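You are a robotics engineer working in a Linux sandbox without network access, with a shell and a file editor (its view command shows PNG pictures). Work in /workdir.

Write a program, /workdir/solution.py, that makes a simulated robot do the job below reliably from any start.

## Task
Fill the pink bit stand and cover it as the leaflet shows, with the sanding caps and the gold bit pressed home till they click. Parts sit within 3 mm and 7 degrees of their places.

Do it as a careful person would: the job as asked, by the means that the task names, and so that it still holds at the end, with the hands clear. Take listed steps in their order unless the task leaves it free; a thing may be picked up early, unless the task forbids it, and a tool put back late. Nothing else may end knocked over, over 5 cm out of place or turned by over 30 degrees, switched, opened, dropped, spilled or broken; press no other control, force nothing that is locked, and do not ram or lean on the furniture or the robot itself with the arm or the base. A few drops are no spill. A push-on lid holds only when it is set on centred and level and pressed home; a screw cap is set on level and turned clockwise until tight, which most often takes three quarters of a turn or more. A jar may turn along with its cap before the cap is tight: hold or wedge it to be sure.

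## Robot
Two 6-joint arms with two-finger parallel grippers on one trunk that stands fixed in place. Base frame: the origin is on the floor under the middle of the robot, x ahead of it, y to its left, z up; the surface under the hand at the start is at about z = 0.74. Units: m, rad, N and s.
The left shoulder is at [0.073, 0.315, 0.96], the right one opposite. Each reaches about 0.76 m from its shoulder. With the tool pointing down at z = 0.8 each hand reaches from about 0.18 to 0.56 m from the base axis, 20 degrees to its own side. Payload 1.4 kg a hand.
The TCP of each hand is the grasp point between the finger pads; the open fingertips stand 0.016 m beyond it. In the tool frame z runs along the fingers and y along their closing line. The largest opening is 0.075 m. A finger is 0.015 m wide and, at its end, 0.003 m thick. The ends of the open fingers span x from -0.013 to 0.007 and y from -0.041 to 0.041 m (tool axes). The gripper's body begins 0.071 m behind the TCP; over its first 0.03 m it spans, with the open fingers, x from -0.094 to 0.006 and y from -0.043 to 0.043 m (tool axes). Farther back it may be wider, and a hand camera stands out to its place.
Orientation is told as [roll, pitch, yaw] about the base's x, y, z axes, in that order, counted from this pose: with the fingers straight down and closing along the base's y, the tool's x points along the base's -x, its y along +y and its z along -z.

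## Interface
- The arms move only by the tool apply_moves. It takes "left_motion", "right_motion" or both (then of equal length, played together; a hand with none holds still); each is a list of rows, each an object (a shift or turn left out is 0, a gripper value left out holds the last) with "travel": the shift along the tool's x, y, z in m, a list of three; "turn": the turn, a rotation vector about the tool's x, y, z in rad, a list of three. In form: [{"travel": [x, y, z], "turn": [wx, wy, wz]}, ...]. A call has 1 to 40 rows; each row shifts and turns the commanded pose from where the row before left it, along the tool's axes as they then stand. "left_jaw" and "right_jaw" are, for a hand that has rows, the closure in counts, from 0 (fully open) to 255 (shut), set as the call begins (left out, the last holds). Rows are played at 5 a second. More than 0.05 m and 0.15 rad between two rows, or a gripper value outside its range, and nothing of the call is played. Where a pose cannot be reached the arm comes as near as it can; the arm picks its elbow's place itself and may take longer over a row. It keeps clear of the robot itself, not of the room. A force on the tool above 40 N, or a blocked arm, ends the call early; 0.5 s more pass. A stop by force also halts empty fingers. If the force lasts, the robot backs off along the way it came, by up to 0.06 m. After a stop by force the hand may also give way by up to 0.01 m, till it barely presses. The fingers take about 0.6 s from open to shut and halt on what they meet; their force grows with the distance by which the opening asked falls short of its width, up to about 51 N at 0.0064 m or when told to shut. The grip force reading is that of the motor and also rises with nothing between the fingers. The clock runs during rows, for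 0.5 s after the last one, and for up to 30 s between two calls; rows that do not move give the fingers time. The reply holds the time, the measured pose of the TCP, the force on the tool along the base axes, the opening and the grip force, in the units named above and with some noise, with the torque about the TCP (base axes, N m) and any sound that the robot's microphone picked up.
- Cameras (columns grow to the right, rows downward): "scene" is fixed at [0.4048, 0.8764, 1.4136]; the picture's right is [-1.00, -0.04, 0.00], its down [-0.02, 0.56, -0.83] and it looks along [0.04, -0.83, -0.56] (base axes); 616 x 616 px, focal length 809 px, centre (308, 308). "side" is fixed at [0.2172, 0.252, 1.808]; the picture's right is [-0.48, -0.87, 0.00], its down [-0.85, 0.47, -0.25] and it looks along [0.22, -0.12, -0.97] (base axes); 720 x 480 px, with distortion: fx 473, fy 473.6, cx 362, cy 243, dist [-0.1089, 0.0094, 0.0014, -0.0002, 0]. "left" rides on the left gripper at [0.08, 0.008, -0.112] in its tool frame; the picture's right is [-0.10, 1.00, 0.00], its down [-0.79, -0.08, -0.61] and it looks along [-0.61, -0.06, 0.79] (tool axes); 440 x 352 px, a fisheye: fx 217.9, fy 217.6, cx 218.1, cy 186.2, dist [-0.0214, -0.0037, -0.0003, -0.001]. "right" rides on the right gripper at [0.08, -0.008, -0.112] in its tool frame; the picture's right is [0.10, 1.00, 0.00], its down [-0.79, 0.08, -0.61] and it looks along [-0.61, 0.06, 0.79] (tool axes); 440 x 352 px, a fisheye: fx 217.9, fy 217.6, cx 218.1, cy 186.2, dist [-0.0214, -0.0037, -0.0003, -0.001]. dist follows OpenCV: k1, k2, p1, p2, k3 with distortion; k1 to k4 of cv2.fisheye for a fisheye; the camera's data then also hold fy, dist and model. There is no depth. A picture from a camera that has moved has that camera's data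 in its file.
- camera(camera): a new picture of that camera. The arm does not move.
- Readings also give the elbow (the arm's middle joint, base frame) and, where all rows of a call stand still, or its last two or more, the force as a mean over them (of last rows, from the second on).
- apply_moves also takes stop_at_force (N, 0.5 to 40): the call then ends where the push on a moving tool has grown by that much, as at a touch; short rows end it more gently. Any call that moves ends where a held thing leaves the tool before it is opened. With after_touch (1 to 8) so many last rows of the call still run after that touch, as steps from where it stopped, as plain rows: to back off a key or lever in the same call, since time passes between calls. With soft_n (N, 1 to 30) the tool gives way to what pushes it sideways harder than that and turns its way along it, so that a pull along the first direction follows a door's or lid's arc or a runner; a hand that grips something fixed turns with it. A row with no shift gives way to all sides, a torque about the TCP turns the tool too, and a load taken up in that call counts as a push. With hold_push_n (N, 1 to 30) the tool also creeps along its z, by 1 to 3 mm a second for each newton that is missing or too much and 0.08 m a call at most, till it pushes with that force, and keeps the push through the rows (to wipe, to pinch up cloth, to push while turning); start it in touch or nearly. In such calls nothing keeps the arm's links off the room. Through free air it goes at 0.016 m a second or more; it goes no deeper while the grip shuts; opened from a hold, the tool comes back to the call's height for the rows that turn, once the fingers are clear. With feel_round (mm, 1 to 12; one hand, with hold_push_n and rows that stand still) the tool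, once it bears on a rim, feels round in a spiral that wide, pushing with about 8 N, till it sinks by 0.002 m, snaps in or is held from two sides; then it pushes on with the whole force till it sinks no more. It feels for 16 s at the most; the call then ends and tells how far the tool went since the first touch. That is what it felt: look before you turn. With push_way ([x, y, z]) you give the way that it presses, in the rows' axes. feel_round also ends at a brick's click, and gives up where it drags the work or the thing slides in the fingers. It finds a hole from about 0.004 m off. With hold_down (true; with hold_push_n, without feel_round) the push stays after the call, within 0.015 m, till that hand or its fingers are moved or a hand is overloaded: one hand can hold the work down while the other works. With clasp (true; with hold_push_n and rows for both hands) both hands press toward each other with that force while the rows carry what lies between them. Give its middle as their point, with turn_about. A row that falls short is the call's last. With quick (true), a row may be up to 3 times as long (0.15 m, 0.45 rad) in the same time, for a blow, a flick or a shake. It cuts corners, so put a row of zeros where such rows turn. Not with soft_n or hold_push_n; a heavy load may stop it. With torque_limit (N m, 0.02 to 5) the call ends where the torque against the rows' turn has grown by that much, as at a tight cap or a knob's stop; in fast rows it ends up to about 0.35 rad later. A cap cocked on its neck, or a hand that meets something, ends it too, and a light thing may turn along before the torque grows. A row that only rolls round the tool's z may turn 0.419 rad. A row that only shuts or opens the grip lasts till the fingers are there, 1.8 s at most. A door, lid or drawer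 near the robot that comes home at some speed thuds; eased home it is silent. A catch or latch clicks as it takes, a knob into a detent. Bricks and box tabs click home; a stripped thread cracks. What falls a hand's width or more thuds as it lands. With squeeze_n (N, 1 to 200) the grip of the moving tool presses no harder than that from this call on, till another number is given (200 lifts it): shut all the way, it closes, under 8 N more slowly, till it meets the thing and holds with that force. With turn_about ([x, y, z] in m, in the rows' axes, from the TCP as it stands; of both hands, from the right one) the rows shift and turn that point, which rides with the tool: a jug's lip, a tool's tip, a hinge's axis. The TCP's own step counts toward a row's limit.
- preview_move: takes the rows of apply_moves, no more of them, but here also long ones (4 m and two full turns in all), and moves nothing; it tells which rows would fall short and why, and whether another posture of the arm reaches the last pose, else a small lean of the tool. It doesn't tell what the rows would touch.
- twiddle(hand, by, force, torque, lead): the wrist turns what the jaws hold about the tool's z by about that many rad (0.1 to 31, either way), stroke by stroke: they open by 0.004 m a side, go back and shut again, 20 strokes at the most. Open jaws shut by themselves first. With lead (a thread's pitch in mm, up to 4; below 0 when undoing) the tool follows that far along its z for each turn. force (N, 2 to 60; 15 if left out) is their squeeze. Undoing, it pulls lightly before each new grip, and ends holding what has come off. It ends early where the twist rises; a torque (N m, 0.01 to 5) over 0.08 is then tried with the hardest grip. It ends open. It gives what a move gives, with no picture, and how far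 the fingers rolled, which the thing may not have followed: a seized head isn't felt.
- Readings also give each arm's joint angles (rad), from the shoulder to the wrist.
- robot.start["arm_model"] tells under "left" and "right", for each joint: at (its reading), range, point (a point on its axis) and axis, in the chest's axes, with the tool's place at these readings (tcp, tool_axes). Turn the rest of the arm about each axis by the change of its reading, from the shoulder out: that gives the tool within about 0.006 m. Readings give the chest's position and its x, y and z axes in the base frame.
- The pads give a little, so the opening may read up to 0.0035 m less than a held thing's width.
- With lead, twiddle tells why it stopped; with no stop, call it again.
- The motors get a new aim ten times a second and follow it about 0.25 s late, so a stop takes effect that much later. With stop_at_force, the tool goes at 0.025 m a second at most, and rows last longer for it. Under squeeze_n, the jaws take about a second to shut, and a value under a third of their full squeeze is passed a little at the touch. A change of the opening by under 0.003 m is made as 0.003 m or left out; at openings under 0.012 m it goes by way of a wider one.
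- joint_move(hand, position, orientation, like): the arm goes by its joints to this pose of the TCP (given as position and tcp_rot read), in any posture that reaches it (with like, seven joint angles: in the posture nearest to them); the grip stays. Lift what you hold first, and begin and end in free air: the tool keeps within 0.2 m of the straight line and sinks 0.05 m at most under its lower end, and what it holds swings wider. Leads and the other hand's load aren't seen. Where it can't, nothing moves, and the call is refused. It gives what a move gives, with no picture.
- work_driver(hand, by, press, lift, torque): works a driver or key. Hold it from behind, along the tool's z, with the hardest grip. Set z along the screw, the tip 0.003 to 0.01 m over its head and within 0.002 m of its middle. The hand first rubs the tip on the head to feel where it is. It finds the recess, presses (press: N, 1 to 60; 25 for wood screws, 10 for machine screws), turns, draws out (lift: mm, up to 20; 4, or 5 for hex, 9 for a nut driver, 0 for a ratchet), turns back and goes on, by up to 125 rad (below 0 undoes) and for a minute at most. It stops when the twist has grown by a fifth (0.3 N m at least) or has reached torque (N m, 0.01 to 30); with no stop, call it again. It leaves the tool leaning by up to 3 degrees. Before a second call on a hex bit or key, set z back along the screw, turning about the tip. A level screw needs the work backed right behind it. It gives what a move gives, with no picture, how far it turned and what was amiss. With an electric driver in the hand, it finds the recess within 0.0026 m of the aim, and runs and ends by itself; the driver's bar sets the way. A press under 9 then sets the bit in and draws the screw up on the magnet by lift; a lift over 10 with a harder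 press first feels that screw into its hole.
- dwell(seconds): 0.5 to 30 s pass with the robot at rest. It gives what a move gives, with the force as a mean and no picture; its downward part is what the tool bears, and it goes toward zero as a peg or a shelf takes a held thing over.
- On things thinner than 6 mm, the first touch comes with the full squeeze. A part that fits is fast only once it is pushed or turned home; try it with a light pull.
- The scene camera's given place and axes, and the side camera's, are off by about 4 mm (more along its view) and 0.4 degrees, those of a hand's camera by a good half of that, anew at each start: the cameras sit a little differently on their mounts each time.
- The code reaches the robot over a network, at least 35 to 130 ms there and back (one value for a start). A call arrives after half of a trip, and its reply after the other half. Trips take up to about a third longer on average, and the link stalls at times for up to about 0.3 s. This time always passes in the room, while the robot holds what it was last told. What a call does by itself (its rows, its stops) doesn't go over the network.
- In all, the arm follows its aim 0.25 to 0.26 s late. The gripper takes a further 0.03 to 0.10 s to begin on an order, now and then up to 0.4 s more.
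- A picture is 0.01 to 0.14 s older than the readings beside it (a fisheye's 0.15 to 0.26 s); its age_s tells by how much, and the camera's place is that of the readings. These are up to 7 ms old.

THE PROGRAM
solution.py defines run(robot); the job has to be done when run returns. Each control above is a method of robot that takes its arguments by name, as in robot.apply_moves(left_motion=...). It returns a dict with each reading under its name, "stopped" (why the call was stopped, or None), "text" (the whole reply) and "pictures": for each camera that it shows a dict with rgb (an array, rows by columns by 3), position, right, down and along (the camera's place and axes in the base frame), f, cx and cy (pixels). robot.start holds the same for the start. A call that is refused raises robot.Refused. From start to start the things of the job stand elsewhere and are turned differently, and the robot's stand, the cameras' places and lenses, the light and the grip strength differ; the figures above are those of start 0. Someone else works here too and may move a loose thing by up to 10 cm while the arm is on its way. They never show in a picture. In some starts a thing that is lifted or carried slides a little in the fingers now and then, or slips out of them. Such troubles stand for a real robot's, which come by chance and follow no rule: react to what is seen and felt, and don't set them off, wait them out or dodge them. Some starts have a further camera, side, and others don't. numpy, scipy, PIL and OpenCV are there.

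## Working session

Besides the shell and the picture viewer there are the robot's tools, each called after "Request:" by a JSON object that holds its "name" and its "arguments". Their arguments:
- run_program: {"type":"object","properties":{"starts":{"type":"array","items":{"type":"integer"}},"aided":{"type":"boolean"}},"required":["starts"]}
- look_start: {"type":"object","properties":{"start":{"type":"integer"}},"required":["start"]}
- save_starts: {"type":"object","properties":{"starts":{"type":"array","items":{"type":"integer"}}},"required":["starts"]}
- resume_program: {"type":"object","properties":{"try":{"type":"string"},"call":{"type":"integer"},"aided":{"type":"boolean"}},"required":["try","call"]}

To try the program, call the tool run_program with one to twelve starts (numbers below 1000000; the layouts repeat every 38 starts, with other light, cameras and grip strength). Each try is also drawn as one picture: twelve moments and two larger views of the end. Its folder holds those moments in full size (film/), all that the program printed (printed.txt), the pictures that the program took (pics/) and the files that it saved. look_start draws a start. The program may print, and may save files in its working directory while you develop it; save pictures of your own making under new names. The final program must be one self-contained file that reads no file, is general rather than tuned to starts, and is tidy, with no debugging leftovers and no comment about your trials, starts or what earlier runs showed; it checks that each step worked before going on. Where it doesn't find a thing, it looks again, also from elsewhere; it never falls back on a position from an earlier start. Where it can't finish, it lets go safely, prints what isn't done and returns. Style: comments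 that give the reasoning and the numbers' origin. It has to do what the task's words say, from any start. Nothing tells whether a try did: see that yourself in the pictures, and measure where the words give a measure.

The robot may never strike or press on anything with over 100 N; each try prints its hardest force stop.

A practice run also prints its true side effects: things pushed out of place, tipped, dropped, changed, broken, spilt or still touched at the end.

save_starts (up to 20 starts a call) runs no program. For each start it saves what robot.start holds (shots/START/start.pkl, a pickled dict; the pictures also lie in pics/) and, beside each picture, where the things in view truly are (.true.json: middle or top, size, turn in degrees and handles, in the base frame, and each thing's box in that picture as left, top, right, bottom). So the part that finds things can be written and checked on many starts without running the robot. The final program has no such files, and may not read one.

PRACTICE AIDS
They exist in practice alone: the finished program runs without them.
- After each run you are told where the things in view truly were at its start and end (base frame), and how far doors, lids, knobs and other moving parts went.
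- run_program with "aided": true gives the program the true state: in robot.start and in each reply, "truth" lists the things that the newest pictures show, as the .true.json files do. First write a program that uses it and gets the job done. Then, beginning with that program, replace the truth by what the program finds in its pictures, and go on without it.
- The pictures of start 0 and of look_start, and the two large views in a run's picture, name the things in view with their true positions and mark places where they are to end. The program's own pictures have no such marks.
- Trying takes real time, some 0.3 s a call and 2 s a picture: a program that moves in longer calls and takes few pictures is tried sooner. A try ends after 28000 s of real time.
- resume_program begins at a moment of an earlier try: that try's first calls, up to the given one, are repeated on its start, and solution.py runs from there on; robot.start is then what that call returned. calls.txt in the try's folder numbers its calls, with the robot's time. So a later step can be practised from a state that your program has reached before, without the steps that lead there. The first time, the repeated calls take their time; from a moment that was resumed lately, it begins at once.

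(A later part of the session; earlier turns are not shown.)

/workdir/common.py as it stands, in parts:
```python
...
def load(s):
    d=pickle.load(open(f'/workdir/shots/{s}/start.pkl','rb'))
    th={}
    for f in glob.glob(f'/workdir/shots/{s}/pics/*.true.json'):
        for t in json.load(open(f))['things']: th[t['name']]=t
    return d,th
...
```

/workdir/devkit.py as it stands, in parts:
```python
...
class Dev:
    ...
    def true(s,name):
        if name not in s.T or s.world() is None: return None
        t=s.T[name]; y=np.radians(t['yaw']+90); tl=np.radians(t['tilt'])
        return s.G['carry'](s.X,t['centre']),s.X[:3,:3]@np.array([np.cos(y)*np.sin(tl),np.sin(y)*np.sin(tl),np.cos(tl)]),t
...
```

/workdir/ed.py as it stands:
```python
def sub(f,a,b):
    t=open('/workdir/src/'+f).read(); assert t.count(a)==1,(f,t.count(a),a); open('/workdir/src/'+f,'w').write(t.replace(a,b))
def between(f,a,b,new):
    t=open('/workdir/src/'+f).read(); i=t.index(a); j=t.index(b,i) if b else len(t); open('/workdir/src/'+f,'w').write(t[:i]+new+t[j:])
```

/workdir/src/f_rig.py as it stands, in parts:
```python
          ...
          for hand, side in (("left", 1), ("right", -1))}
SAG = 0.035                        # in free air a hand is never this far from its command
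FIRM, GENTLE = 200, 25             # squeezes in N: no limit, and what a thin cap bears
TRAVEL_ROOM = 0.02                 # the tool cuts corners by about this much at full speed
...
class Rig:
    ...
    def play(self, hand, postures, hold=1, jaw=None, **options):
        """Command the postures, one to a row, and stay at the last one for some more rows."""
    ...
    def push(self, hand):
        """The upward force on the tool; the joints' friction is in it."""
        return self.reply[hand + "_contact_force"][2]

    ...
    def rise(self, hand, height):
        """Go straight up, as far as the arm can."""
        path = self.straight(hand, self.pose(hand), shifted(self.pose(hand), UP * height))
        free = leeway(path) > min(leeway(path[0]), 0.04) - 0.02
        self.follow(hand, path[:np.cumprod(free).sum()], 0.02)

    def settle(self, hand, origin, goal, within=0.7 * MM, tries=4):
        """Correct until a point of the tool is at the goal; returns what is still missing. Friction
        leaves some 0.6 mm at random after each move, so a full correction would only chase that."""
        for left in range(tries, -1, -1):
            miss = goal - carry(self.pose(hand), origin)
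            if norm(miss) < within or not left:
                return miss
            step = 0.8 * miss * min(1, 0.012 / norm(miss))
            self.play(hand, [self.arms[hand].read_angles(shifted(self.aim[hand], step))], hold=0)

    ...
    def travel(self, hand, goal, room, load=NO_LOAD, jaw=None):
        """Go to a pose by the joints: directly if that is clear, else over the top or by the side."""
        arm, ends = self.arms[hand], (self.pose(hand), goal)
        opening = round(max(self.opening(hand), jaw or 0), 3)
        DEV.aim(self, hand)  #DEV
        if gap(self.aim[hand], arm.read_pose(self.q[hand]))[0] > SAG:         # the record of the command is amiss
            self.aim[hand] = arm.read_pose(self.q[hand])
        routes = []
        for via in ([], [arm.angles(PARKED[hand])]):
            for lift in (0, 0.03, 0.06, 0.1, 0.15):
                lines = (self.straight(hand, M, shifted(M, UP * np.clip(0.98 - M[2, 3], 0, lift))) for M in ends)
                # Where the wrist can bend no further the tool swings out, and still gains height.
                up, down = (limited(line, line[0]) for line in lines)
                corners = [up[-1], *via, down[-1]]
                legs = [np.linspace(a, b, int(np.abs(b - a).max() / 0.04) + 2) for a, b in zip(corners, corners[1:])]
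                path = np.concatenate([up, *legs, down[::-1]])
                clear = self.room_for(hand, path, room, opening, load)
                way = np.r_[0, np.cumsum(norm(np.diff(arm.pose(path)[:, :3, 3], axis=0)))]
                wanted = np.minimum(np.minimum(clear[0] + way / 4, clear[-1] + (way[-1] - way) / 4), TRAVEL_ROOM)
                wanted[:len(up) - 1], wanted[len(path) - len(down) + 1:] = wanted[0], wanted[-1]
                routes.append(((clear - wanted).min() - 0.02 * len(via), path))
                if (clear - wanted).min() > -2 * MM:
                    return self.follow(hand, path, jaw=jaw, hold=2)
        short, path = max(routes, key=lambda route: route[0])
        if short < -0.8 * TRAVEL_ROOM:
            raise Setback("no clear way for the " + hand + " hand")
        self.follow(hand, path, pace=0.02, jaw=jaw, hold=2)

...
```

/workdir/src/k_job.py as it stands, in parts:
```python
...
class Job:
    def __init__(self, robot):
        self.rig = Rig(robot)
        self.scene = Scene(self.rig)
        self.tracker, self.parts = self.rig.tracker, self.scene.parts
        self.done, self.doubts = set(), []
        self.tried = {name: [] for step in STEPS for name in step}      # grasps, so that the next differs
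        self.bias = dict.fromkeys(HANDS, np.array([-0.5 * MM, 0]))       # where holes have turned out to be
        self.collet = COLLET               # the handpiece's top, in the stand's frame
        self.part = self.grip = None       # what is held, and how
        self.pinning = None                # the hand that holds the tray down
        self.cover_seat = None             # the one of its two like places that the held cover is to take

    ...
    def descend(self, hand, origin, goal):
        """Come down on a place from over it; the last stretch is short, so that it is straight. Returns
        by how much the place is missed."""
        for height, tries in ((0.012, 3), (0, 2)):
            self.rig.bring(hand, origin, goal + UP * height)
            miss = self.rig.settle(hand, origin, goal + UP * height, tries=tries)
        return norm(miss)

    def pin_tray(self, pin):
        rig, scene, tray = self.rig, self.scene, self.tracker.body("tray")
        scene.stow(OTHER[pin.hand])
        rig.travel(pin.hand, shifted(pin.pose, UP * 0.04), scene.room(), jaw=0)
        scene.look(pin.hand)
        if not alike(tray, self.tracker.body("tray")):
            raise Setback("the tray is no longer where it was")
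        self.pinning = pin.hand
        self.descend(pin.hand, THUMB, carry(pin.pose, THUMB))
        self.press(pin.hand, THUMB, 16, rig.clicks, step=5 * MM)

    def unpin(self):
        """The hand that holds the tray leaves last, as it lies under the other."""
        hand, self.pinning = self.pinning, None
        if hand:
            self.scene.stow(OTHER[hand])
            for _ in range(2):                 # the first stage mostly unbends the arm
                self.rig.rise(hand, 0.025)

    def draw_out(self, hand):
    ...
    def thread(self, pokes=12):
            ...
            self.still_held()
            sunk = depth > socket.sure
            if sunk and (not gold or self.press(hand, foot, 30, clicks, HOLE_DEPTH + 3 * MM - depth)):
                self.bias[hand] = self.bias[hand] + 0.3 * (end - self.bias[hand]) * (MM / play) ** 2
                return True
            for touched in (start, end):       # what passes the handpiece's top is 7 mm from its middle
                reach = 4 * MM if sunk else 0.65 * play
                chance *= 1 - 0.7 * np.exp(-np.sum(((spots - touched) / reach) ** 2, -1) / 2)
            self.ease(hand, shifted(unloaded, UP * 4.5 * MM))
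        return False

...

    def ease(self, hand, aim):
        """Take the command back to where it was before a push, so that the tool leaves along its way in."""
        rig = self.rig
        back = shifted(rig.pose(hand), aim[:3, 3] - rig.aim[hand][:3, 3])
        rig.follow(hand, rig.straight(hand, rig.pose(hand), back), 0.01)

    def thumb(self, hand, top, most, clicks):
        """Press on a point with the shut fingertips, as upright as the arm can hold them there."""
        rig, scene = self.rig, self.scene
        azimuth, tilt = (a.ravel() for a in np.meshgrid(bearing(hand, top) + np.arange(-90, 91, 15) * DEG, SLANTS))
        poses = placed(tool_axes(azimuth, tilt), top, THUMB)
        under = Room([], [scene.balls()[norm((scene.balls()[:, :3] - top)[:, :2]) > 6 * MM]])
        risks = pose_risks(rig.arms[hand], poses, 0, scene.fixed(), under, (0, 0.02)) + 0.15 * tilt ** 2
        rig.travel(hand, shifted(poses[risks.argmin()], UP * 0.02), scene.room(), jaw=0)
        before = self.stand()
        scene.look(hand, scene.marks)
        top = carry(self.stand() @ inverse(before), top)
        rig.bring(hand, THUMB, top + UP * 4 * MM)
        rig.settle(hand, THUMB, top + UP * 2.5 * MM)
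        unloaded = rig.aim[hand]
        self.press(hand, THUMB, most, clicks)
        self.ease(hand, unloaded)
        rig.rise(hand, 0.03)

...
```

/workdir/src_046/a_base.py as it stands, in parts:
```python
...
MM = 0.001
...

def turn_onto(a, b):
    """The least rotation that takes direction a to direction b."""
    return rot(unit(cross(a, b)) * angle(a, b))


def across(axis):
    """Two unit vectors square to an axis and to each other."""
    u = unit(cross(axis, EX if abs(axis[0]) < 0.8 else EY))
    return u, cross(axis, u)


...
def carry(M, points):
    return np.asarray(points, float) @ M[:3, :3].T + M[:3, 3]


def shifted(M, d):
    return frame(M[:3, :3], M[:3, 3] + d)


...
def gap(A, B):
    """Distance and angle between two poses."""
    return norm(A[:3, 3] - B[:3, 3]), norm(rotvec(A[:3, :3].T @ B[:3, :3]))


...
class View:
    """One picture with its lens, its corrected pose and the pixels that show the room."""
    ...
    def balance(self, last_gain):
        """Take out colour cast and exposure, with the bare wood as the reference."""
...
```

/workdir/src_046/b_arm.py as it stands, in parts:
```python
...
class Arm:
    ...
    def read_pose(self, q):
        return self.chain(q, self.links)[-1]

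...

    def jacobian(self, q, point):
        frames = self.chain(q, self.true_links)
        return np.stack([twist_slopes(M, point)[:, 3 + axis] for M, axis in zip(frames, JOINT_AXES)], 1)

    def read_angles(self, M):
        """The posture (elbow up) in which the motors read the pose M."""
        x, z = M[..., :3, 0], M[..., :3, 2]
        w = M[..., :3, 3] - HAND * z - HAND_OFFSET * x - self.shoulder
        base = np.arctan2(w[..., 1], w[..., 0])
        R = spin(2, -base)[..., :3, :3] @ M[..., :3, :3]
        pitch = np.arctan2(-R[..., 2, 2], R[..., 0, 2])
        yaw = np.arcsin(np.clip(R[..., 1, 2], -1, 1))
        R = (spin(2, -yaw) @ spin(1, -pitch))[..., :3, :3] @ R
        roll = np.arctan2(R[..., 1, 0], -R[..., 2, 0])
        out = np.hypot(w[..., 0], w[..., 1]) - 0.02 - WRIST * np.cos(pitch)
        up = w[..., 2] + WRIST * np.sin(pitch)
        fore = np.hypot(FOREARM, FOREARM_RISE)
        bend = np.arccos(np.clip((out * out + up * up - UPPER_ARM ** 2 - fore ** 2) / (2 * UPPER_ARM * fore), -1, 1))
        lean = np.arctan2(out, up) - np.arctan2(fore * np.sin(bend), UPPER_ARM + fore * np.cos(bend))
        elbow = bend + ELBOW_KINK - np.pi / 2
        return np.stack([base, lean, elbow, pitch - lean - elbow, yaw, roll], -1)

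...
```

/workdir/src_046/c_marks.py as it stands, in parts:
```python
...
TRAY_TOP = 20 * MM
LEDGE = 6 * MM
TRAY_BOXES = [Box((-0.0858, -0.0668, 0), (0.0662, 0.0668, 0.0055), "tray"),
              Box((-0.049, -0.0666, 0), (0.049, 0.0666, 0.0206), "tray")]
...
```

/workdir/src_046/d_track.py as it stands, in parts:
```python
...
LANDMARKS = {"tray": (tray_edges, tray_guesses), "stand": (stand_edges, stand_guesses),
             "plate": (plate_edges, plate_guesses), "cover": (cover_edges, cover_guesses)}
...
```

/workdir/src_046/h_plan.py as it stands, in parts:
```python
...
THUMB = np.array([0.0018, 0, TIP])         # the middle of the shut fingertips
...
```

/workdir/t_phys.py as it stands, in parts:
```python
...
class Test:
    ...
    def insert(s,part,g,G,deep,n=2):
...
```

```bash
cd /workdir; cat > /tmp/e3.py <<'EOF'
import sys; sys.path.insert(0,'/workdir')
from ed import *
between('k_job.py','    def ease(self','    def thumb(','')
sub('k_job.py','self.ease(hand, shifted(unloaded','rig.ease(hand, shifted(unloaded')
sub('k_job.py','self.ease(hand, unloaded)','rig.ease(hand, unloaded)')
sub('f_rig.py','''    def settle(self''','''    def ease(self, hand, aim):
        """Take the command back to where it was before a push. It may be 0.1 m ahead of the soft arm then,
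        and the tool would drag on what it presses if it set off any other way."""
        d, a = gap(self.aim[hand], aim)
        ends = self.arms[hand].read_angles(np.array([self.aim[hand], aim]))
        self.play(hand, np.linspace(*ends, int(max(d / 0.008, a / 0.04)) + 2)[1:])

    def settle(self''')
sub('f_rig.py','''        if gap(self.aim[hand], arm.read_pose(self.q[hand]))[0] > SAG:         # the record of the command is amiss
            self.aim[hand] = arm.read_pose(self.q[hand])
''','')
sub('f_rig.py','''SAG = 0.035                        # in free air a hand is never this far from its command
''','')
sub('k_job.py','''        self.pinning = pin.hand
        self.descend(pin.hand, THUMB, carry(pin.pose, THUMB))
''','''        self.descend(pin.hand, THUMB, carry(pin.pose, THUMB))
        self.pinning, self.unloaded = pin.hand, rig.aim[pin.hand]
''')
sub('k_job.py','''            for _ in range(2):                 # the first stage mostly unbends the arm
                self.rig.rise(hand, 0.025)
''','''            self.rig.ease(hand, self.unloaded)
            self.rig.rise(hand, 0.04)
''')
sub('k_job.py','''        self.pinning = None                # the hand that holds the tray down
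''','''        self.pinning = self.unloaded = None        # the hand that holds the tray down, and its command before
''')
between('a_base.py','def turn_onto','def across','')
between('b_arm.py','    def jacobian','    def read_angles','')
sub('c_marks.py','LEDGE = 6 * MM\n','')
EOF
python /tmp/e3.py; for f in runs/04[0-7]*/log.txt; do awk -v f=${f#runs/} '/^=====/{h=$2" "$3; k++} /<<.*left the tool/{print f, k, h} ' $f; done | sed 's/.log.txt//' | tr '\n' ';'; echo; ls runs/04[0-7]*/log.txt | wc -l; grep -c "^===== handpiece" runs/04[0-7]*/log.txt | awk -F: '{print $2}' | sort | uniq -c
```

```text
041_start0 21 cover 1;041_start12 2 green 2;041_start12 8 green 4;041_start12 9 green 5;041_start12 10 green 6;041_start12 11 green 7;041_start12 12 green 8;041_start12 13 green 9;041_start12 69 gold 4;041_start12 73 gold 8;044_start12 3 green 2;044_start28 22 cover 1;044_start3 1 orange 1;044_start3 3 orange 2;044_start35 1 blue 1;044_start35 8 blue 4;044_start35 10 pink 1;044_start35 25 large cap;045_start12 1 green 1;045_start19 1 blue 1;045_start23 12 medium mandrel;045_start24 16 large mandrel;045_start24 20 large mandrel;047_start1000 1 green 1;047_start1000 3 green 2;047_start1000 8 yellow 1;047_start1000 18 small cap;047_start1001 7 pink 1;047_start29 18 small cap;
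54
      5 0
     49 1
```

```bash
cd /workdir; cat off.py; cat > t_seed.py <<'EOF'
import sys,pickle,json,time; sys.path.insert(0,'/workdir/src')
from k_job import *
np.set_printoptions(precision=0,suppress=True,linewidth=170)
for s in range(38):
    st=pickle.load(open(f'shots/{s}/start.pkl','rb')); v=View('scene',st['pictures']['scene']); v.balance(np.ones(3))
    import glob
    T={}
    for f in glob.glob(f'shots/{s}/pics/*.true.json'):
        d=json.load(open(f)); d=d if isinstance(d,list) else d.get('things',d)
        for t in d: T[t['name']]=t
    ref={'stand':T.get('bit stand'),'cover':T.get('clear dust cover'),'plate':T.get('drill handpiece'),'tray':T.get('small mandrel')}
    out=[]; t0=time.time()
    for n in LANDMARKS:
        g=LANDMARKS[n][1](v)
        r=ref[n]
        out.append(f'{n} '+('none' if not g else str((g[0][:2,3]-(np.array(r['centre'][:2]) if r else 0))*1000)).ljust(14))
    print(s,v.eye*100,*out,round(time.time()-t0,1))
EOF
OMP_NUM_THREADS=1 python t_seed.py
```

```text
"""offline scene from truth"""
import json,glob,sys,pickle,time; sys.path.insert(0,'/workdir/src')
import builtins
class D:
    def __getattr__(s,n): return lambda *a,**k: None
builtins.DEV=D()
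from k_job import *
from devkit import key
def scene_of(s):
    class R: start=pickle.load(open(f'/workdir/shots/{s}/start.pkl','rb'))
    job=Job(R); T={}
    for f in glob.glob(f'/workdir/shots/{s}/pics/*.true.json'):
        for t in json.load(open(f))['things']: T[key(t['name'])]=t
    sm=T['small mandrel']; Rk=flat_frame(*sm['centre'][:2],(sm['yaw']+90)*DEG)@frame(None,(-0.032,0.016,0))
    job.tracker.place('tray',Rk)
    st=T['stand']; c=[flat_frame(*st['centre'][:2],st['yaw']*DEG+k*np.pi)@frame(None,(-0.0243,0,0)) for k in (0,1)]
    job.tracker.place('stand',min(c,key=lambda M:M[1,0]+0.01*M[0,0]))
    job.scene.surveyed=Rk
    for n,p in job.parts.items():
        t=T.get(n)
        if t and n!='handpiece':
            y=np.radians(t['yaw']+90); tl=np.radians(t['tilt']); ax=np.array([np.cos(y)*np.sin(tl),np.sin(y)*np.sin(tl),np.cos(tl)])
            p.axis=UP if tl<0.2 else ax; p.centre=np.array(t['centre'])+p.axis*(p.middle-p.length/2)
    return job,T
0 [ 40.  88. 141.] tray [-32.  18.]    stand [-25.   7.]    plate [-50. -50.]    cover [1. 7.]        0.5
1 [ 68.  76. 142.] tray [-26.  12.]    stand [-19.  -5.]    plate [-41. -65.]    cover [  1. -11.]    0.5
2 [ 67.  46. 160.] tray [-24.   8.]    stand [-11. -21.]    plate [-37. -66.]    cover [ 7. -7.]      0.5
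3 [ 81.  42. 150.] tray [-28.  20.]    stand [-20.  -3.]    plate [-39. -58.]    cover [ 2. -1.]      0.5
4 [ 34.  74. 153.] tray [-28.  10.]    stand [-17. -12.]    plate [-45. -67.]    cover [ 4. -7.]      0.5
5 [ 64.  63. 162.] tray [-24.  20.]    stand [30.  3.]      plate [-31. -62.]    cover [2. 4.]        0.5
6 [ 52.  80. 145.] tray [-24.  16.]    stand [  2. -22.]    plate [-34. -59.]    cover [11.  1.]      0.5
7 [ 83.  75. 144.] tray [-26.  22.]    stand [25. -6.]      plate [-38. -55.]    cover [3. 3.]        0.5
8 [ 74.  56. 191.] tray [-36.  20.]    stand [ -2. -17.]    plate [-57. -53.]    cover [-8.  5.]      0.5
9 [ 81.  83. 171.] tray [-32.  14.]    stand [ 20. -11.]    plate [-59. -55.]    cover [-6.  2.]      0.5
10 [ 69.  65. 141.] tray [-24.  22.]    stand [ 7. -9.]      plate [-45. -43.]    cover [ 5. 13.]      0.5
11 [ 22.  59. 165.] tray [-32.  22.]    stand [ -1. -18.]    plate [-49. -59.]    cover [-1. -2.]      0.5
12 [ 11.  98. 162.] tray [-50.  28.]    stand [-40.  12.]    plate none           cover [-17.  21.]    0.5
13 [ 67.  52. 153.] tray [-32.  16.]    stand [24. -9.]      plate [-41. -58.]    cover [4. 0.]        0.5
14 [ 27.  67. 162.] tray [-34.  22.]    stand [25.  3.]      plate [-45. -54.]    cover [2. 6.]        0.5
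15 [ -2.  36. 166.] tray [-32.  12.]    stand [-22.  -8.]    plate [-49. -73.]    cover [-27.  27.]    0.5
16 [ 60.  66. 159.] tray [-32.  20.]    stand [22.  0.]      plate [-49. -53.]    cover [0. 2.]        0.5
17 [ 55. -52. 158.] tray none           stand [22. -6.]      plate [-47. -51.]    cover [5. 9.]        0.5
18 [ 10.  56. 160.] tray [-46.  22.]    stand [-11. -18.]    plate [-57. -56.]    cover [-12.   4.]    0.5
19 [ 49.  74. 153.] tray [-32.   8.]    stand [-14. -30.]    plate [-30. -83.]    cover [  1. -16.]    0.5
20 [ 52.  67. 158.] tray [-32.  16.]    stand [-25.  -3.]    plate [-46. -67.]    cover [ 0. -9.]      0.5
21 [ 28.  66. 138.] tray [-30.  14.]    stand none           plate none           cover [72. -3.]      0.5
22 [ 51.  85. 139.] tray [-38.  10.]    stand [-31. -20.]    plate [-59. -67.]    cover [ -7. -15.]    0.5
23 [ 12.  47. 167.] tray [-40.  16.]    stand [23. -4.]      plate [-50. -64.]    cover [-13.  40.]    0.5
24 [ 66.  82. 145.] tray [-24.  24.]    stand [-14.   4.]    plate [-43. -50.]    cover [7. 5.]        0.5
25 [ -3.  59. 197.] tray [-42.  14.]    stand [-23. -24.]    plate none           cover [-11. -10.]    0.5
26 [ 75.  27. 162.] tray [-32.  12.]    stand [-27. -16.]    plate [-49. -61.]    cover [ 0. -5.]      0.5
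27 [ 75.  62. 153.] tray [-24.   8.]    stand [ 21. -27.]    plate [-41. -73.]    cover [  4. -17.]    0.5
28 [ 71.  76. 140.] tray [-24.  16.]    stand [ 27. -15.]    plate [-40. -60.]    cover [10. -1.]      0.5
29 [ 73. -60. 161.] tray [-36.  20.]    stand none           plate [-53. -61.]    cover [-4.  1.]      0.5
30 [ 74.  41. 154.] tray [-28.  12.]    stand [-21.  -2.]    plate [-49. -57.]    cover [3. 2.]        0.5
31 [ 16.  48. 168.] tray [-38.  10.]    stand [-28. -16.]    plate [-43. -72.]    cover [ -2. -10.]    0.5
32 [ 50. 103. 163.] tray [-28.  16.]    stand [-17.  -7.]    plate [-28. -72.]    cover [ 7. -8.]      0.5
33 [ 36.  70. 153.] tray [-38.   4.]    stand [ 19. -14.]    plate [-42. -74.]    cover [ -4. -13.]    0.5
34 [ 51.  69. 156.] tray [-36.  16.]    stand [ 14. -19.]    plate [-50. -67.]    cover [ -5. -14.]    0.5
35 [ 74.  42. 161.] tray [-28.  12.]    stand [  2. -23.]    plate [-49. -61.]    cover [-2.  0.]      0.5
36 [ 69.  65. 155.] tray [-24.  24.]    stand [31. -4.]      plate [-41. -49.]    cover [13. 11.]      0.5
37 [ 44.  80. 147.] tray [-24.  12.]    stand [-12. -12.]    plate [-37. -65.]    cover [ 10. -10.]    0.5
```

```bash
cd /workdir; ls; wc -l src/*; cat build.py; cat t_seed.py
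```

```text
__pycache__
big1.py
big2.py
big3.py
big4.py
body1.py
body2.py
body3.py
brief.sh
build.py
cache_fit1.pkl
cache_fit10.pkl
cache_fit14.pkl
cache_fit18.pkl
cache_fit2.pkl
cache_fit23.pkl
cache_fit25.pkl
cache_fit3.pkl
cache_fit31.pkl
cache_fit37.pkl
cache_fit4.pkl
cache_fit5.pkl
cache_fit6.pkl
cache_fit8.pkl
cache_pk1.pkl
cache_pk2.pkl
cache_pk3.pkl
cache_pk4.pkl
cal1.py
cal10.py
cal2.py
cal3.py
cal4.py
cal5.py
cal6.py
cal7.py
cal8.py
cal9.py
cal_0.pkl
cal_38.pkl
cal_76.pkl
cal_all.pkl
cal_arm.pkl
cal_f.pkl
col1.py
coll_list.pkl
coll_list.py
colors0.py
common.py
cov1.py
cov2.py
crop.py
cv1.py
cv2m.py
cv3.py
cv4.py
cv5.py
d3.sh
det1.py
det2.py
det3.py
dev.py
dev2.py
devkit.py
devrig.py
dv.py
dv2.py
dv3.py
ed.py
exp_a.py
exp_b.py
exp_c.py
exp_common.py
exp_d.py
exp_e.py
exp_f.py
exp_g.py
feas.py
fing.py
fing2.py
fing3.py
fing4.py
ga1.py
ga2.py
ga3.py
ga4.py
ga5.py
ga6.py
ga7.py
geo1.py
geo2.py
gv.py
gv2.py
h_plan_grid.bak
hard1.py
ho1.py
hp1.py
hp2.py
hp3.py
kin.py
lf1.py
lv.py
mont.py
mos.py
mos2.py
o1.txt
o2.txt
off.py
ov1.py
own_left.pkl
own_right.pkl
pics
pin1.py
pin2.py
plan1.py
plan2.py
prev.pkl
prof.py
rd1.py
reach1.py
reach2.py
rep1.py
rep2.py
rp.py
runs
se1.pkl
se1.py
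se2.py
se3.pkl
se3.py
se4.py
shots
show.sh
smoke.py
solution.py
src
src_046
start0
stat1.py
stat2.py
stuck1.py
sv.py
t_det.py
t_g2.py
t_ga.py
t_laid.py
t_phys.py
t_pin.py
t_plan.py
t_seed.py
t_sight.py
t_sight2.py
t_tray.py
t_tray2.py
t_tray3.py
t_ud.py
t_way.py
tscene.py
view
views_left.pkl
zoom.py
      0 src/__pycache__
    255 src/a_base.py
    162 src/b_arm.py
    313 src/c_marks.py
    185 src/d_track.py
    104 src/e_room.py
    258 src/f_rig.py
    340 src/g_parts.py
    245 src/h_plan.py
    135 src/i_gauge.py
    330 src/j_scene.py
    631 src/k_job.py
   2958 total
import sys,glob,re
mode=sys.argv[1]; text=''
for f in sorted(glob.glob('/workdir/src/[a-z]_*.py')):
    t=open(f).read(); t=re.sub(r'^from [a-z]_\w+ import \*\n','',t,flags=re.M); text+=t
text=re.sub(r'\n{4,}','\n\n\n',text)
if mode=='final':
    text=''.join(l for l in text.splitlines(True) if '#DEV' not in l); assert 'DEV' not in text
else:
    text+='''

import sys; sys.path.insert(0,'/workdir')
import devkit,traceback,time
DEV=devkit.Dev(globals())
_run=run
def run(robot):
    t0=time.process_time()
    try: _run(DEV.wrap(robot))
    except SystemExit: pass
    except Exception: DEV.log(traceback.format_exc()); print(traceback.format_exc()[-200:])
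    print('t',round(DEV.job.rig.reply['time_s']),'cpu',round(time.process_time()-t0),'calls',DEV.spy.n,'views',DEV.k)
'''+''.join(a+'\n' for a in sys.argv[2:])
open('/workdir/solution.py','w').write(text); compile(text,'s','exec'); print(len(text.splitlines()),'lines')
import sys,pickle,json,time; sys.path.insert(0,'/workdir/src')
from k_job import *
np.set_printoptions(precision=0,suppress=True,linewidth=170)
for s in range(38):
    st=pickle.load(open(f'shots/{s}/start.pkl','rb')); v=View('scene',st['pictures']['scene']); v.balance(np.ones(3))
    import glob
    T={}
    for f in glob.glob(f'shots/{s}/pics/*.true.json'):
        d=json.load(open(f)); d=d if isinstance(d,list) else d.get('things',d)
        for t in d: T[t['name']]=t
    ref={'stand':T.get('bit stand'),'cover':T.get('clear dust cover'),'plate':T.get('drill handpiece'),'tray':T.get('small mandrel')}
    out=[]; t0=time.time()
    for n in LANDMARKS:
        g=LANDMARKS[n][1](v)
        r=ref[n]
        out.append(f'{n} '+('none' if not g else str((g[0][:2,3]-(np.array(r['centre'][:2]) if r else 0))*1000)).ljust(14))
    print(s,v.eye*100,*out,round(time.time()-t0,1))wc: src/__pycache__: Is a directory
```

```bash
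cd /workdir; cat src/j_scene.py
```

```text
from i_gauge import *


# ---------------------------------------------------------------- what is where

LANDMARK_BOXES = {"tray": TRAY_BOXES, "stand": STAND_BOXES + [CUP_BOX], "plate": [PLATE_BOX, HOLDER_BOX],
                  "cover": [COVER_BOX, KNOB_BOX]}
LEAFLET = Box((-0.006, -0.228, -0.1), (0.3, 0.228, 0.31), None, frame(rot(EY * 32 * DEG)))
# The robot keeps its hands off its own plinth and shoulders; this is that reach, plus 15 mm.
OWN_BODY = [Box((-1, -0.46, 0), (0.195, 0.46, 0.885)), Box((-1, -0.38, 0), (0.12, 0.38, 1.3))]
# Until a thing is found, the hands keep out of all the room in which it may be. The tops are 30 mm
# over the things', as the arms are not yet learnt then.
UNSEEN = {"tray": Box((0.3, -0.1, 0), (0.8, 0.6, 0.82)), "stand": Box((0.3, -0.4, 0), (0.8, 0.3, 0.82)),
          "plate": Box((0.45, -0.5, 0), (0.8, -0.05, 0.88)), "cover": Box((0.3, -0.55, 0), (0.8, -0.05, 0.85))}
FAR_SIDE = Box((0, -0.7, -0.1), (0.3, 0.7, 0.4), None, flat_frame(0.615, 0, 0) @ LEAFLET.M)
# Balls that fill the cover and its knob: what shows through it has another colour than its own.
COVER_BALLS = np.array([(x, 0, 0.03, 0.033) for x in np.linspace(-0.066, 0.066, 9)] + [(0, 0, 0.067, 0.011)])
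FAIR_FIT = 0.3                     # true parts score some 0.6 to 1, shadows and prints less


def best_pose(part, patches, seed, starts):
    """Fit a part from a wide search and from some likely poses; then try it the other way round."""
    tries = [Fit(part, patches, centre, axis, 1.5 * MM, 0.2) for centre, axis in starts]
    if seed is not None:
        tries.append(Fit(part, patches, seed, UP, 3 * MM, 2))
    best = max(tries, key=lambda fit: fit.score)
    flipped = Fit(part, patches, best.centre, -best.axis, 1.5 * MM, 0.25)
    return max(best, flipped, key=lambda fit: fit.score)


def find_parts(views, boxes, parts, low, high, taken, ghosts):
    """Poses for parts of one colour between two corners, as {part: fit}. taken are balls that other
    parts fill; ghosts are places where the fingers found nothing."""
    colour = parts[0].colour
    seeds = [p.centre for p in parts if p.centre is not None]
    peaks = colour_peaks(views, boxes, colour, low, high, 9 if colour == "mandrel" else len(parts) + 2)
    for score, peak in peaks:
        if score > 0.3 * peaks[0][0] and all(norm(peak - seed) > 7 * MM for seed in seeds):
            seeds.append(peak)
    places = []
    for seed in seeds:
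        patches, fits = Patches(views, seed, colour, boxes, taken), {}
        for part in sorted(parts, key=lambda p: "medium" not in p.name):
            # Standing on end is so narrow a niche that a wide search may pass it by.
            starts = [(seed, UP)] + [(f.centre, f.axis) for f in fits.values()][:1]
            starts += [(p.centre, p.axis) for p in parts if p.centre is seed]
            fits[part] = fit = best_pose(part, patches, seed if part.is_cap or not fits else None, starts)
            fit.merit -= 0.12 * sum(norm(fit.centre - ghost) < 8 * MM for ghost in ghosts)
            if fit.merit < FAIR_FIT - 0.12:
                break
        places.append(fits)
    kept = []
    for fits in sorted(places, key=lambda fits: -max(f.merit for f in fits.values())):
        best = max(fits.values(), key=lambda f: f.merit)
        if best.merit > FAIR_FIT and np.all(norm(taken[:, :3] - best.centre) > taken[:, 3] + 2 * MM):
            kept.append(fits)
            taken = np.r_[taken, [np.r_[best.centre, 6 * MM]]]
    merit = np.array([[fits[p].merit if p in fits else 0 for fits in kept] for p in parts]).reshape(len(parts), -1)
    merit[merit < FAIR_FIT - 0.05] = 0
    return {parts[i]: kept[j][parts[i]] for i, j in zip(*linear_sum_assignment(-merit)) if merit[i, j] > 0}


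def nose_edges(top, eye):
    """The handpiece's nose: its rim and its hole, the foot and the sides of its neck, and the cone below."""
    toward, ring = unit((eye - top) * (1, 1, 0)), circle(16)
    rings = ((5.8, 0, ring), (3.1, 0, ring[::2]), (5.8, 14, ring[ring @ toward > 0.3]))
    edges = [Edges(top + (r * c - depth * UP) * MM, cross(UP, c), c, LIGHT) for r, depth, c in rings]
    for side in (cross(UP, toward), cross(toward, UP)):
        for a, b in ((5.8 * side - 2 * UP, 5.8 * side - 13 * UP), (7 * side - 15 * UP, 9 * side - 26 * UP)):
            edges.append(Edges(top + np.linspace(a, b, 6) * MM, unit(b - a), side, LIGHT))
    return Edges.join(edges)


def nose_scores(view, top, shifts):
    """How well the nose shows when shifted: 0.15 to 0.45 where it is, and under 0.1 elsewhere. The steel
    mirrors the room, so an edge counts whichever side is darker; the top face is of one even grey."""
    image = cv2.GaussianBlur(np.log(view.rgb + 20), (0, 0), 0.7)
    moved = (view.project(top + shifts) - view.project(top[None]))[:, None]
    uv, normal = nose_edges(top, view.eye).in_picture(view)
    over, along = (norm(view.read(uv + moved + 0.8 * way, image) - view.read(uv + moved - 0.8 * way, image))
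                   for way in (normal, normal[:, ::-1] * (1, -1)))
    face = view.read(view.project(top + 4.5 * MM * circle(12)) + moved, image)
    uneven = np.minimum(norm(face - np.median(face, 1, keepdims=True)), 0.3).mean(1)
    return np.mean((over - along) / (over + along + 0.08) * view.shows(uv + moved), 1) - uneven


def find_collet(views, guess, reach):
    """The middle of the handpiece's top, or None. Its height is known twice as well as the rest, which
    settles what a single view leaves open."""
    if not views:
        return None
    axes = np.array(across(unit(guess - views[0].eye)))
    axes = np.linalg.solve(axes * (4, 4, 1) @ axes.T, axes * (4, 4, 1))
    found = guess
    for step, half in ((0.6 * MM, reach), (0.2 * MM, 0.8 * MM)):
        steps = np.arange(-half, half + step / 2, step)
        heights = steps[np.abs(steps) < 3 * MM] if len(views) > 1 else 0
        shifts = np.stack(np.meshgrid(steps, steps, heights), -1).reshape(-1, 3)
        shifts = shifts if len(views) > 1 else shifts[:, :2] @ axes
        scores = np.mean([nose_scores(view, found, shifts) for view in views], 0)
        found = found + shifts[np.argmax(scores - ((found + shifts - guess) / (0.04, 0.04, 0.02)) ** 2 @ np.ones(3))]
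    DEV.log("collet", len(views), round(scores.max(), 2), (found - guess) / MM)  #DEV
    return found if scores.max() > 0.11 else None


CLOSE, WIDE = (0.15, 0.18, 0.22), (0.25, 0.29, 0.33)       # distances to look from
SPOTS = grid([0.3, 0.45, 0.6], np.arange(-0.45, 0.5, 0.18), TABLE + 0.01).reshape(-1, 3)     # views that span the table
USUAL = {"tray": (0.48, 0.2), "stand": (0.47, 0), "plate": (0.54, -0.28), "cover": (0.48, -0.3)}   # where to look first
HAZE = Box((0.33, -0.7, 0), (0.9, 0.7, TABLE + 0.025))     # a hand that only looks stays over whatever may lie there


class Scene:
    """What is known of the things on the table, and the looking that keeps it true."""

    def __init__(self, rig):
        self.rig, self.tracker, self.parts = rig, rig.tracker, make_parts()
        self.seats = {}                    # for each part that is in its place, its frame in the stand's
        self.loads = dict.fromkeys(HANDS, NO_LOAD)
        self.ghosts = []
        self.leaflet = FAR_SIDE
        self.surveyed = None               # where the tray was when all round it was last looked over
        self.marks = ("stand",)            # the landmarks that tell where the stand is

    def boxes(self, *but):
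        return [box.at(self.tracker.body(name)) for name in self.tracker.anchor if name not in but
                for box in LANDMARK_BOXES[name]]

    def balls(self, *but):
        return np.concatenate([NO_LOAD] + [p.balls() for p in self.parts.values()
                                           if p.centre is not None and p not in but])

    def fixed(self, *but):
        boxes = self.boxes(*but)
        unseen = [box for name, box in UNSEEN.items() if name not in self.tracker.anchor or
                  name == "tray" and self.surveyed is None]
        return Room(boxes + unseen + OWN_BODY + [self.leaflet], map(box_balls, boxes))

    def loose(self, *but):
        return Room([], [self.balls(*but)])

    def room(self, *but):
        return Room(self.fixed(*but).boxes, [self.balls(*but)])

    def stow(self, hand):
        """Park a hand. If the other is in its way, that one goes first."""
        def park(hand):
            if gap(self.rig.pose(hand), PARKED[hand])[0] > 0.04:
                self.rig.travel(hand, PARKED[hand], self.room(), self.loads[hand])

        if not attempt(park, hand):
            park(OTHER[hand])
            park(hand)

    def look(self, hand, marks=("tray", "stand")):
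        covers = [ball_cloud(balls) for p in self.parts.values() if p.centre is not None
                  for balls in np.split(p.balls(), [4] if p.is_bit else [])]       # head and shank apart
        covers += [carry(self.rig.pose(h), ball_cloud(load)) for h, load in self.loads.items() if 0 < len(load) < 20]
        view = self.rig.look(hand, marks, covers)
        for name, seat in self.seats.items():
            self.parts[name].put(self.tracker.body("stand") @ seat)
        if "plate" in view.marks and self.parts["handpiece"].last is None and "handpiece" not in self.seats:
            self.parts["handpiece"].put(self.tracker.body("plate") @ frame(None, HOLDER))
        DEV.view(view, self)  #DEV
        return view

    def sight_tray(self, hand, guess):
        """The tray's frame while a bit in it is pulled at, or None. It may spin about that bit, and it
        need not lie flat, so the arm learns nothing from it."""
        view, pivot = self.look(hand, ()), carry(self.rig.pose(hand), PINCH)
        share, tray = 0.33, None
        for turn in sorted(np.arange(-48, 49, 6) * DEG, key=abs):
            local = view.seen_from(frame(rot(UP * turn), pivot) @ frame(None, -pivot) @ guess)
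            edges = tray_edges(local.eye)
            if share < 0.5 and local.shows(local.project(edges.point)).sum() >= 25:
                match = Match(local, edges, np.diag(IN_HAND ** 2))
                if match.share > share:
                    share, tray = match.share, view.pose @ match.seen
        DEV.log("   tray share", share)  #DEV
        if tray is not None and not alike(tray, self.tracker.body("tray")):
            self.tracker.place("tray", flat_frame(*tray[:2, 3], np.arctan2(tray[1, 0], tray[0, 0])))
        return tray

    def scan(self, target, count, distances=CLOSE, marks=None, hand=None, steep=52 * DEG, jaw=0.004):
        """Pictures of a point from some clear, near and unlike places."""
        rig = self.rig
        marks = marks or (list(LANDMARKS) if target[1] < -0.2 else ("tray", "stand"))
        hand = hand or ("left" if target[1] > 0 else "right")
        if not len(self.loads[OTHER[hand]]):
            self.stow(OTHER[hand])
        room = self.room()
        room.boxes.append(HAZE)
        poses, sight = rig.viewpoints(hand, target, room, distances)
        if not len(poses):
            poses, sight = rig.viewpoints(hand, target, room, WIDE)
        if not len(poses):
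            return []
        lines = target - sight[:, None] * np.geomspace(0.08, 0.6, 10)[:, None]
        hidden = np.any(self.room("cover").near(target, 0.2).distance(lines) < MM, 1)
        way, postures = unit(sight), rig.arms[hand].angles(poses)
        worth = (-1.2 * np.log(norm(sight)) - 0.7 * hidden - 0.7 * np.abs(np.arcsin(-way[:, 2]) - steep)
                 + 0.15 * RANDOM.random(len(poses)))
        views, novelty = [], np.ones(len(poses))
        for _ in range(count + 3):
            i = np.argmax(worth + 1.3 * novelty - 0.08 * np.abs(postures - rig.q[hand]).max(1))
            novelty = np.minimum(novelty, angle(way, way[i]))
            if attempt(rig.travel, hand, poses[i], room, NO_LOAD, jaw):
                views.append(self.look(hand, marks))
            if len(views) == count:
                break
        return views

    def spots(self, near):
        return SPOTS[np.argsort(norm(SPOTS[:, :2] - near[:2]))]

    def find_landmark(self, name, hand=None, **options):
        """Two pictures of a landmark from afar, at first where it was or usually is, then anywhere."""
        first = self.tracker.body(name)[:3, 3] if name in self.tracker.anchor else np.r_[USUAL[name], TABLE]
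        marks = [m for m in LANDMARKS if m == name or m in ("tray", *self.marks) and m in self.tracker.anchor]
        for spot in [first, first, *self.spots(first)]:
            views = self.scan(spot, 2, WIDE, marks, hand if spot is first else None, 60 * DEG, **options)
            if any(name in view.marks for view in views):
                return views
        raise Setback("the " + name + " is not to be seen")

    def survey(self):
        """Find everything. The first pictures are taken with open jaws, which place the cameras."""
        for hand in HANDS:
            self.stow(hand)
        views = self.find_landmark("tray", "left", jaw=WIDE_OPEN) + self.find_landmark("stand", "left", jaw=WIDE_OPEN)
        others = [view for name in ("stand", "plate", "cover") for view in self.find_landmark(name, "right", jaw=WIDE_OPEN)]
        edge = find_leaflet(views + others)
        self.leaflet = FAR_SIDE if edge is None else LEAFLET.at(edge)
        self.survey_parts(views)

    def survey_parts(self, views=()):
        """The parts are in the tray or spilt round it."""
        middle = self.tracker.body("tray")[:3, 3] + UP * 0.015
        views = [*views, *self.scan(middle, 6, (0.18, 0.2, 0.23), hand="left")]
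        self.update([view for view in views if "tray" in view.marks], middle, 0.19)
        self.surveyed = self.tracker.body("tray")

    def update(self, views, centre, reach, wanted=None):
        """Take in what some views show within reach of a point. The rings have the bits' colours."""
        views = [view.without([carry(self.tracker.body("stand"), hole + 0.009 * circle(12))
                               for hole in HOLES.values()], 0) for view in views]
        boxes, cover = self.boxes("cover"), moved_balls(self.tracker.body("cover"), COVER_BALLS)
        low, high = np.r_[centre[:2] - reach, TABLE + 3 * MM], np.r_[centre[:2] + reach, TABLE + 0.06]
        for colour in COLOURS[BACKGROUNDS:]:
            group = [p for p in self.parts.values() if p.colour == colour and p.name not in self.seats
                     and (p.centre is None or norm((p.centre - centre)[:2]) < reach - 0.01)]
            doubtful = [p for p in group if p.centre is None or p is wanted or not self.unmoved(p, views, boxes)]
            if doubtful:
                found = find_parts(views, boxes, group, low, high, np.r_[self.balls(*group), cover], self.ghosts)
                for part in group:
                    if part in found:
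                        part.take_fit(found[part].centre, found[part].axis, boxes)
                        DEV.fit(part, found[part], self)  #DEV
                    elif part.centre is not None:
                        DEV.log("lost", part.name)  #DEV
                        part.lose(part.centre)

    def unmoved(self, part, views, boxes):
        fit = Fit(part, Patches(views, part.centre, part.colour, boxes, NO_LOAD), part.centre, part.axis, MM, 0.05)
        return fit.visible < 0.4 or fit.merit > FAIR_FIT + 0.1 and norm(fit.centre - part.centre) < 2.5 * MM

    def locate(self, part):
        """Look afresh at a part and its neighbours; search the table if it is not where it was."""
        self.follow_tray()
        near = next(p for p in (part.centre, part.last, self.tracker.body("tray")[:3, 3]) if p is not None)
        for spot in [near, near, *self.spots(near)]:
            if part.centre is None:
                self.update(self.scan(spot, 4 if spot is near else 3, (0.2, 0.23, 0.26)), spot, 0.15)
            if part.centre is not None:
                views = self.scan(part.centre, 3)
                by_tray = part.axis[2] > 0.6 or norm(part.centre - self.tracker.body("tray")[:3, 3]) < 0.11
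                if by_tray and not any("tray" in view.marks for view in views):
                    self.find_landmark("tray")
                self.update(views, part.centre, 0.06, part)
            if not self.follow_tray() and part.centre is not None:
                return
        raise Setback("the " + part.name + " is not to be found")

    def follow_tray(self):
        """If the tray has moved, so has what was in and round it. Returns whether that was so."""
        moved = not alike(self.surveyed, self.tracker.body("tray"))
        if moved:
            self.survey_parts()
        return moved

    def locate_collet(self, mark, top, hand=None):
        """The middle of the handpiece's top, which is near a point in a landmark's frame."""
        marks = self.marks if mark == "stand" else ("tray", "stand", "plate")
        for again in (False, True):
            if again:
                self.find_landmark(mark, hand)
            views = self.scan(carry(self.tracker.body(mark), top), 3, CLOSE, marks, hand, 45 * DEG)
            found = find_collet(views, carry(self.tracker.body(mark), top), 9 * MM)
            if found is not None:
                return found
        raise Setback("the handpiece's top is not to be seen")

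    def recheck(self, part, hand):
        """From over a part, just before the hand goes down: by how much it lies off, as this hand sees it."""
        view = self.look(hand)
        if part.colour not in PALETTE:
            return np.zeros(3)
        patches = Patches([view], part.centre, part.colour, self.boxes("cover"), NO_LOAD)
        if not patches.views:
            return np.zeros(3)
        steps = np.arange(-4, 4.1, 0.4) * MM
        shifts = grid(steps, steps, 0).reshape(-1, 3)
        head, _, visible = patches.judge(part, part.centre + shifts, np.tile(part.axis, (len(shifts), 1)))
        quality = head / (visible + 0.05) + 0.3
        i = np.argmax(quality - (norm(shifts) / (10 * MM)) ** 2)
        DEV.log("recheck", round(quality[i], 2), round(visible[i] / patches.weight[0], 2), shifts[i] / MM, view.marks)  #DEV
        if visible[i] < 0.6 * patches.weight[0]:
            return np.zeros(3)
        if quality[i] < 0.12:
            raise Setback("the " + part.name + " is no longer where it was")
        return 0.7 * shifts[i] * (quality[i] > FAIR_FIT)

    def seat_error(self, part, seat, views, within):
        """How far a part is from a seat in the stand (its frame there), or None if it is not about."""
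        goal = self.tracker.body("stand") @ seat
        centre, boxes = carry(goal, UP * part.middle), self.boxes("cover")
        patches = Patches(views, centre, part.colour, boxes, NO_LOAD)
        fit = max((Fit(part, patches, centre + UP * h, UP, 0.3 * within, 0.06) for h in (0, 5 * MM)), key=lambda f: f.score)
        DEV.log("seat", part.name, round(fit.merit, 2), round(fit.quality, 2), round(fit.visible, 2), (fit.centre - centre) / MM, round(angle(fit.axis, UP) / DEG))  #DEV
        if fit.quality > FAIR_FIT and norm((fit.centre - centre)[:2]) < within and fit.axis[2] > 0.9:
            return fit.centre - centre
```

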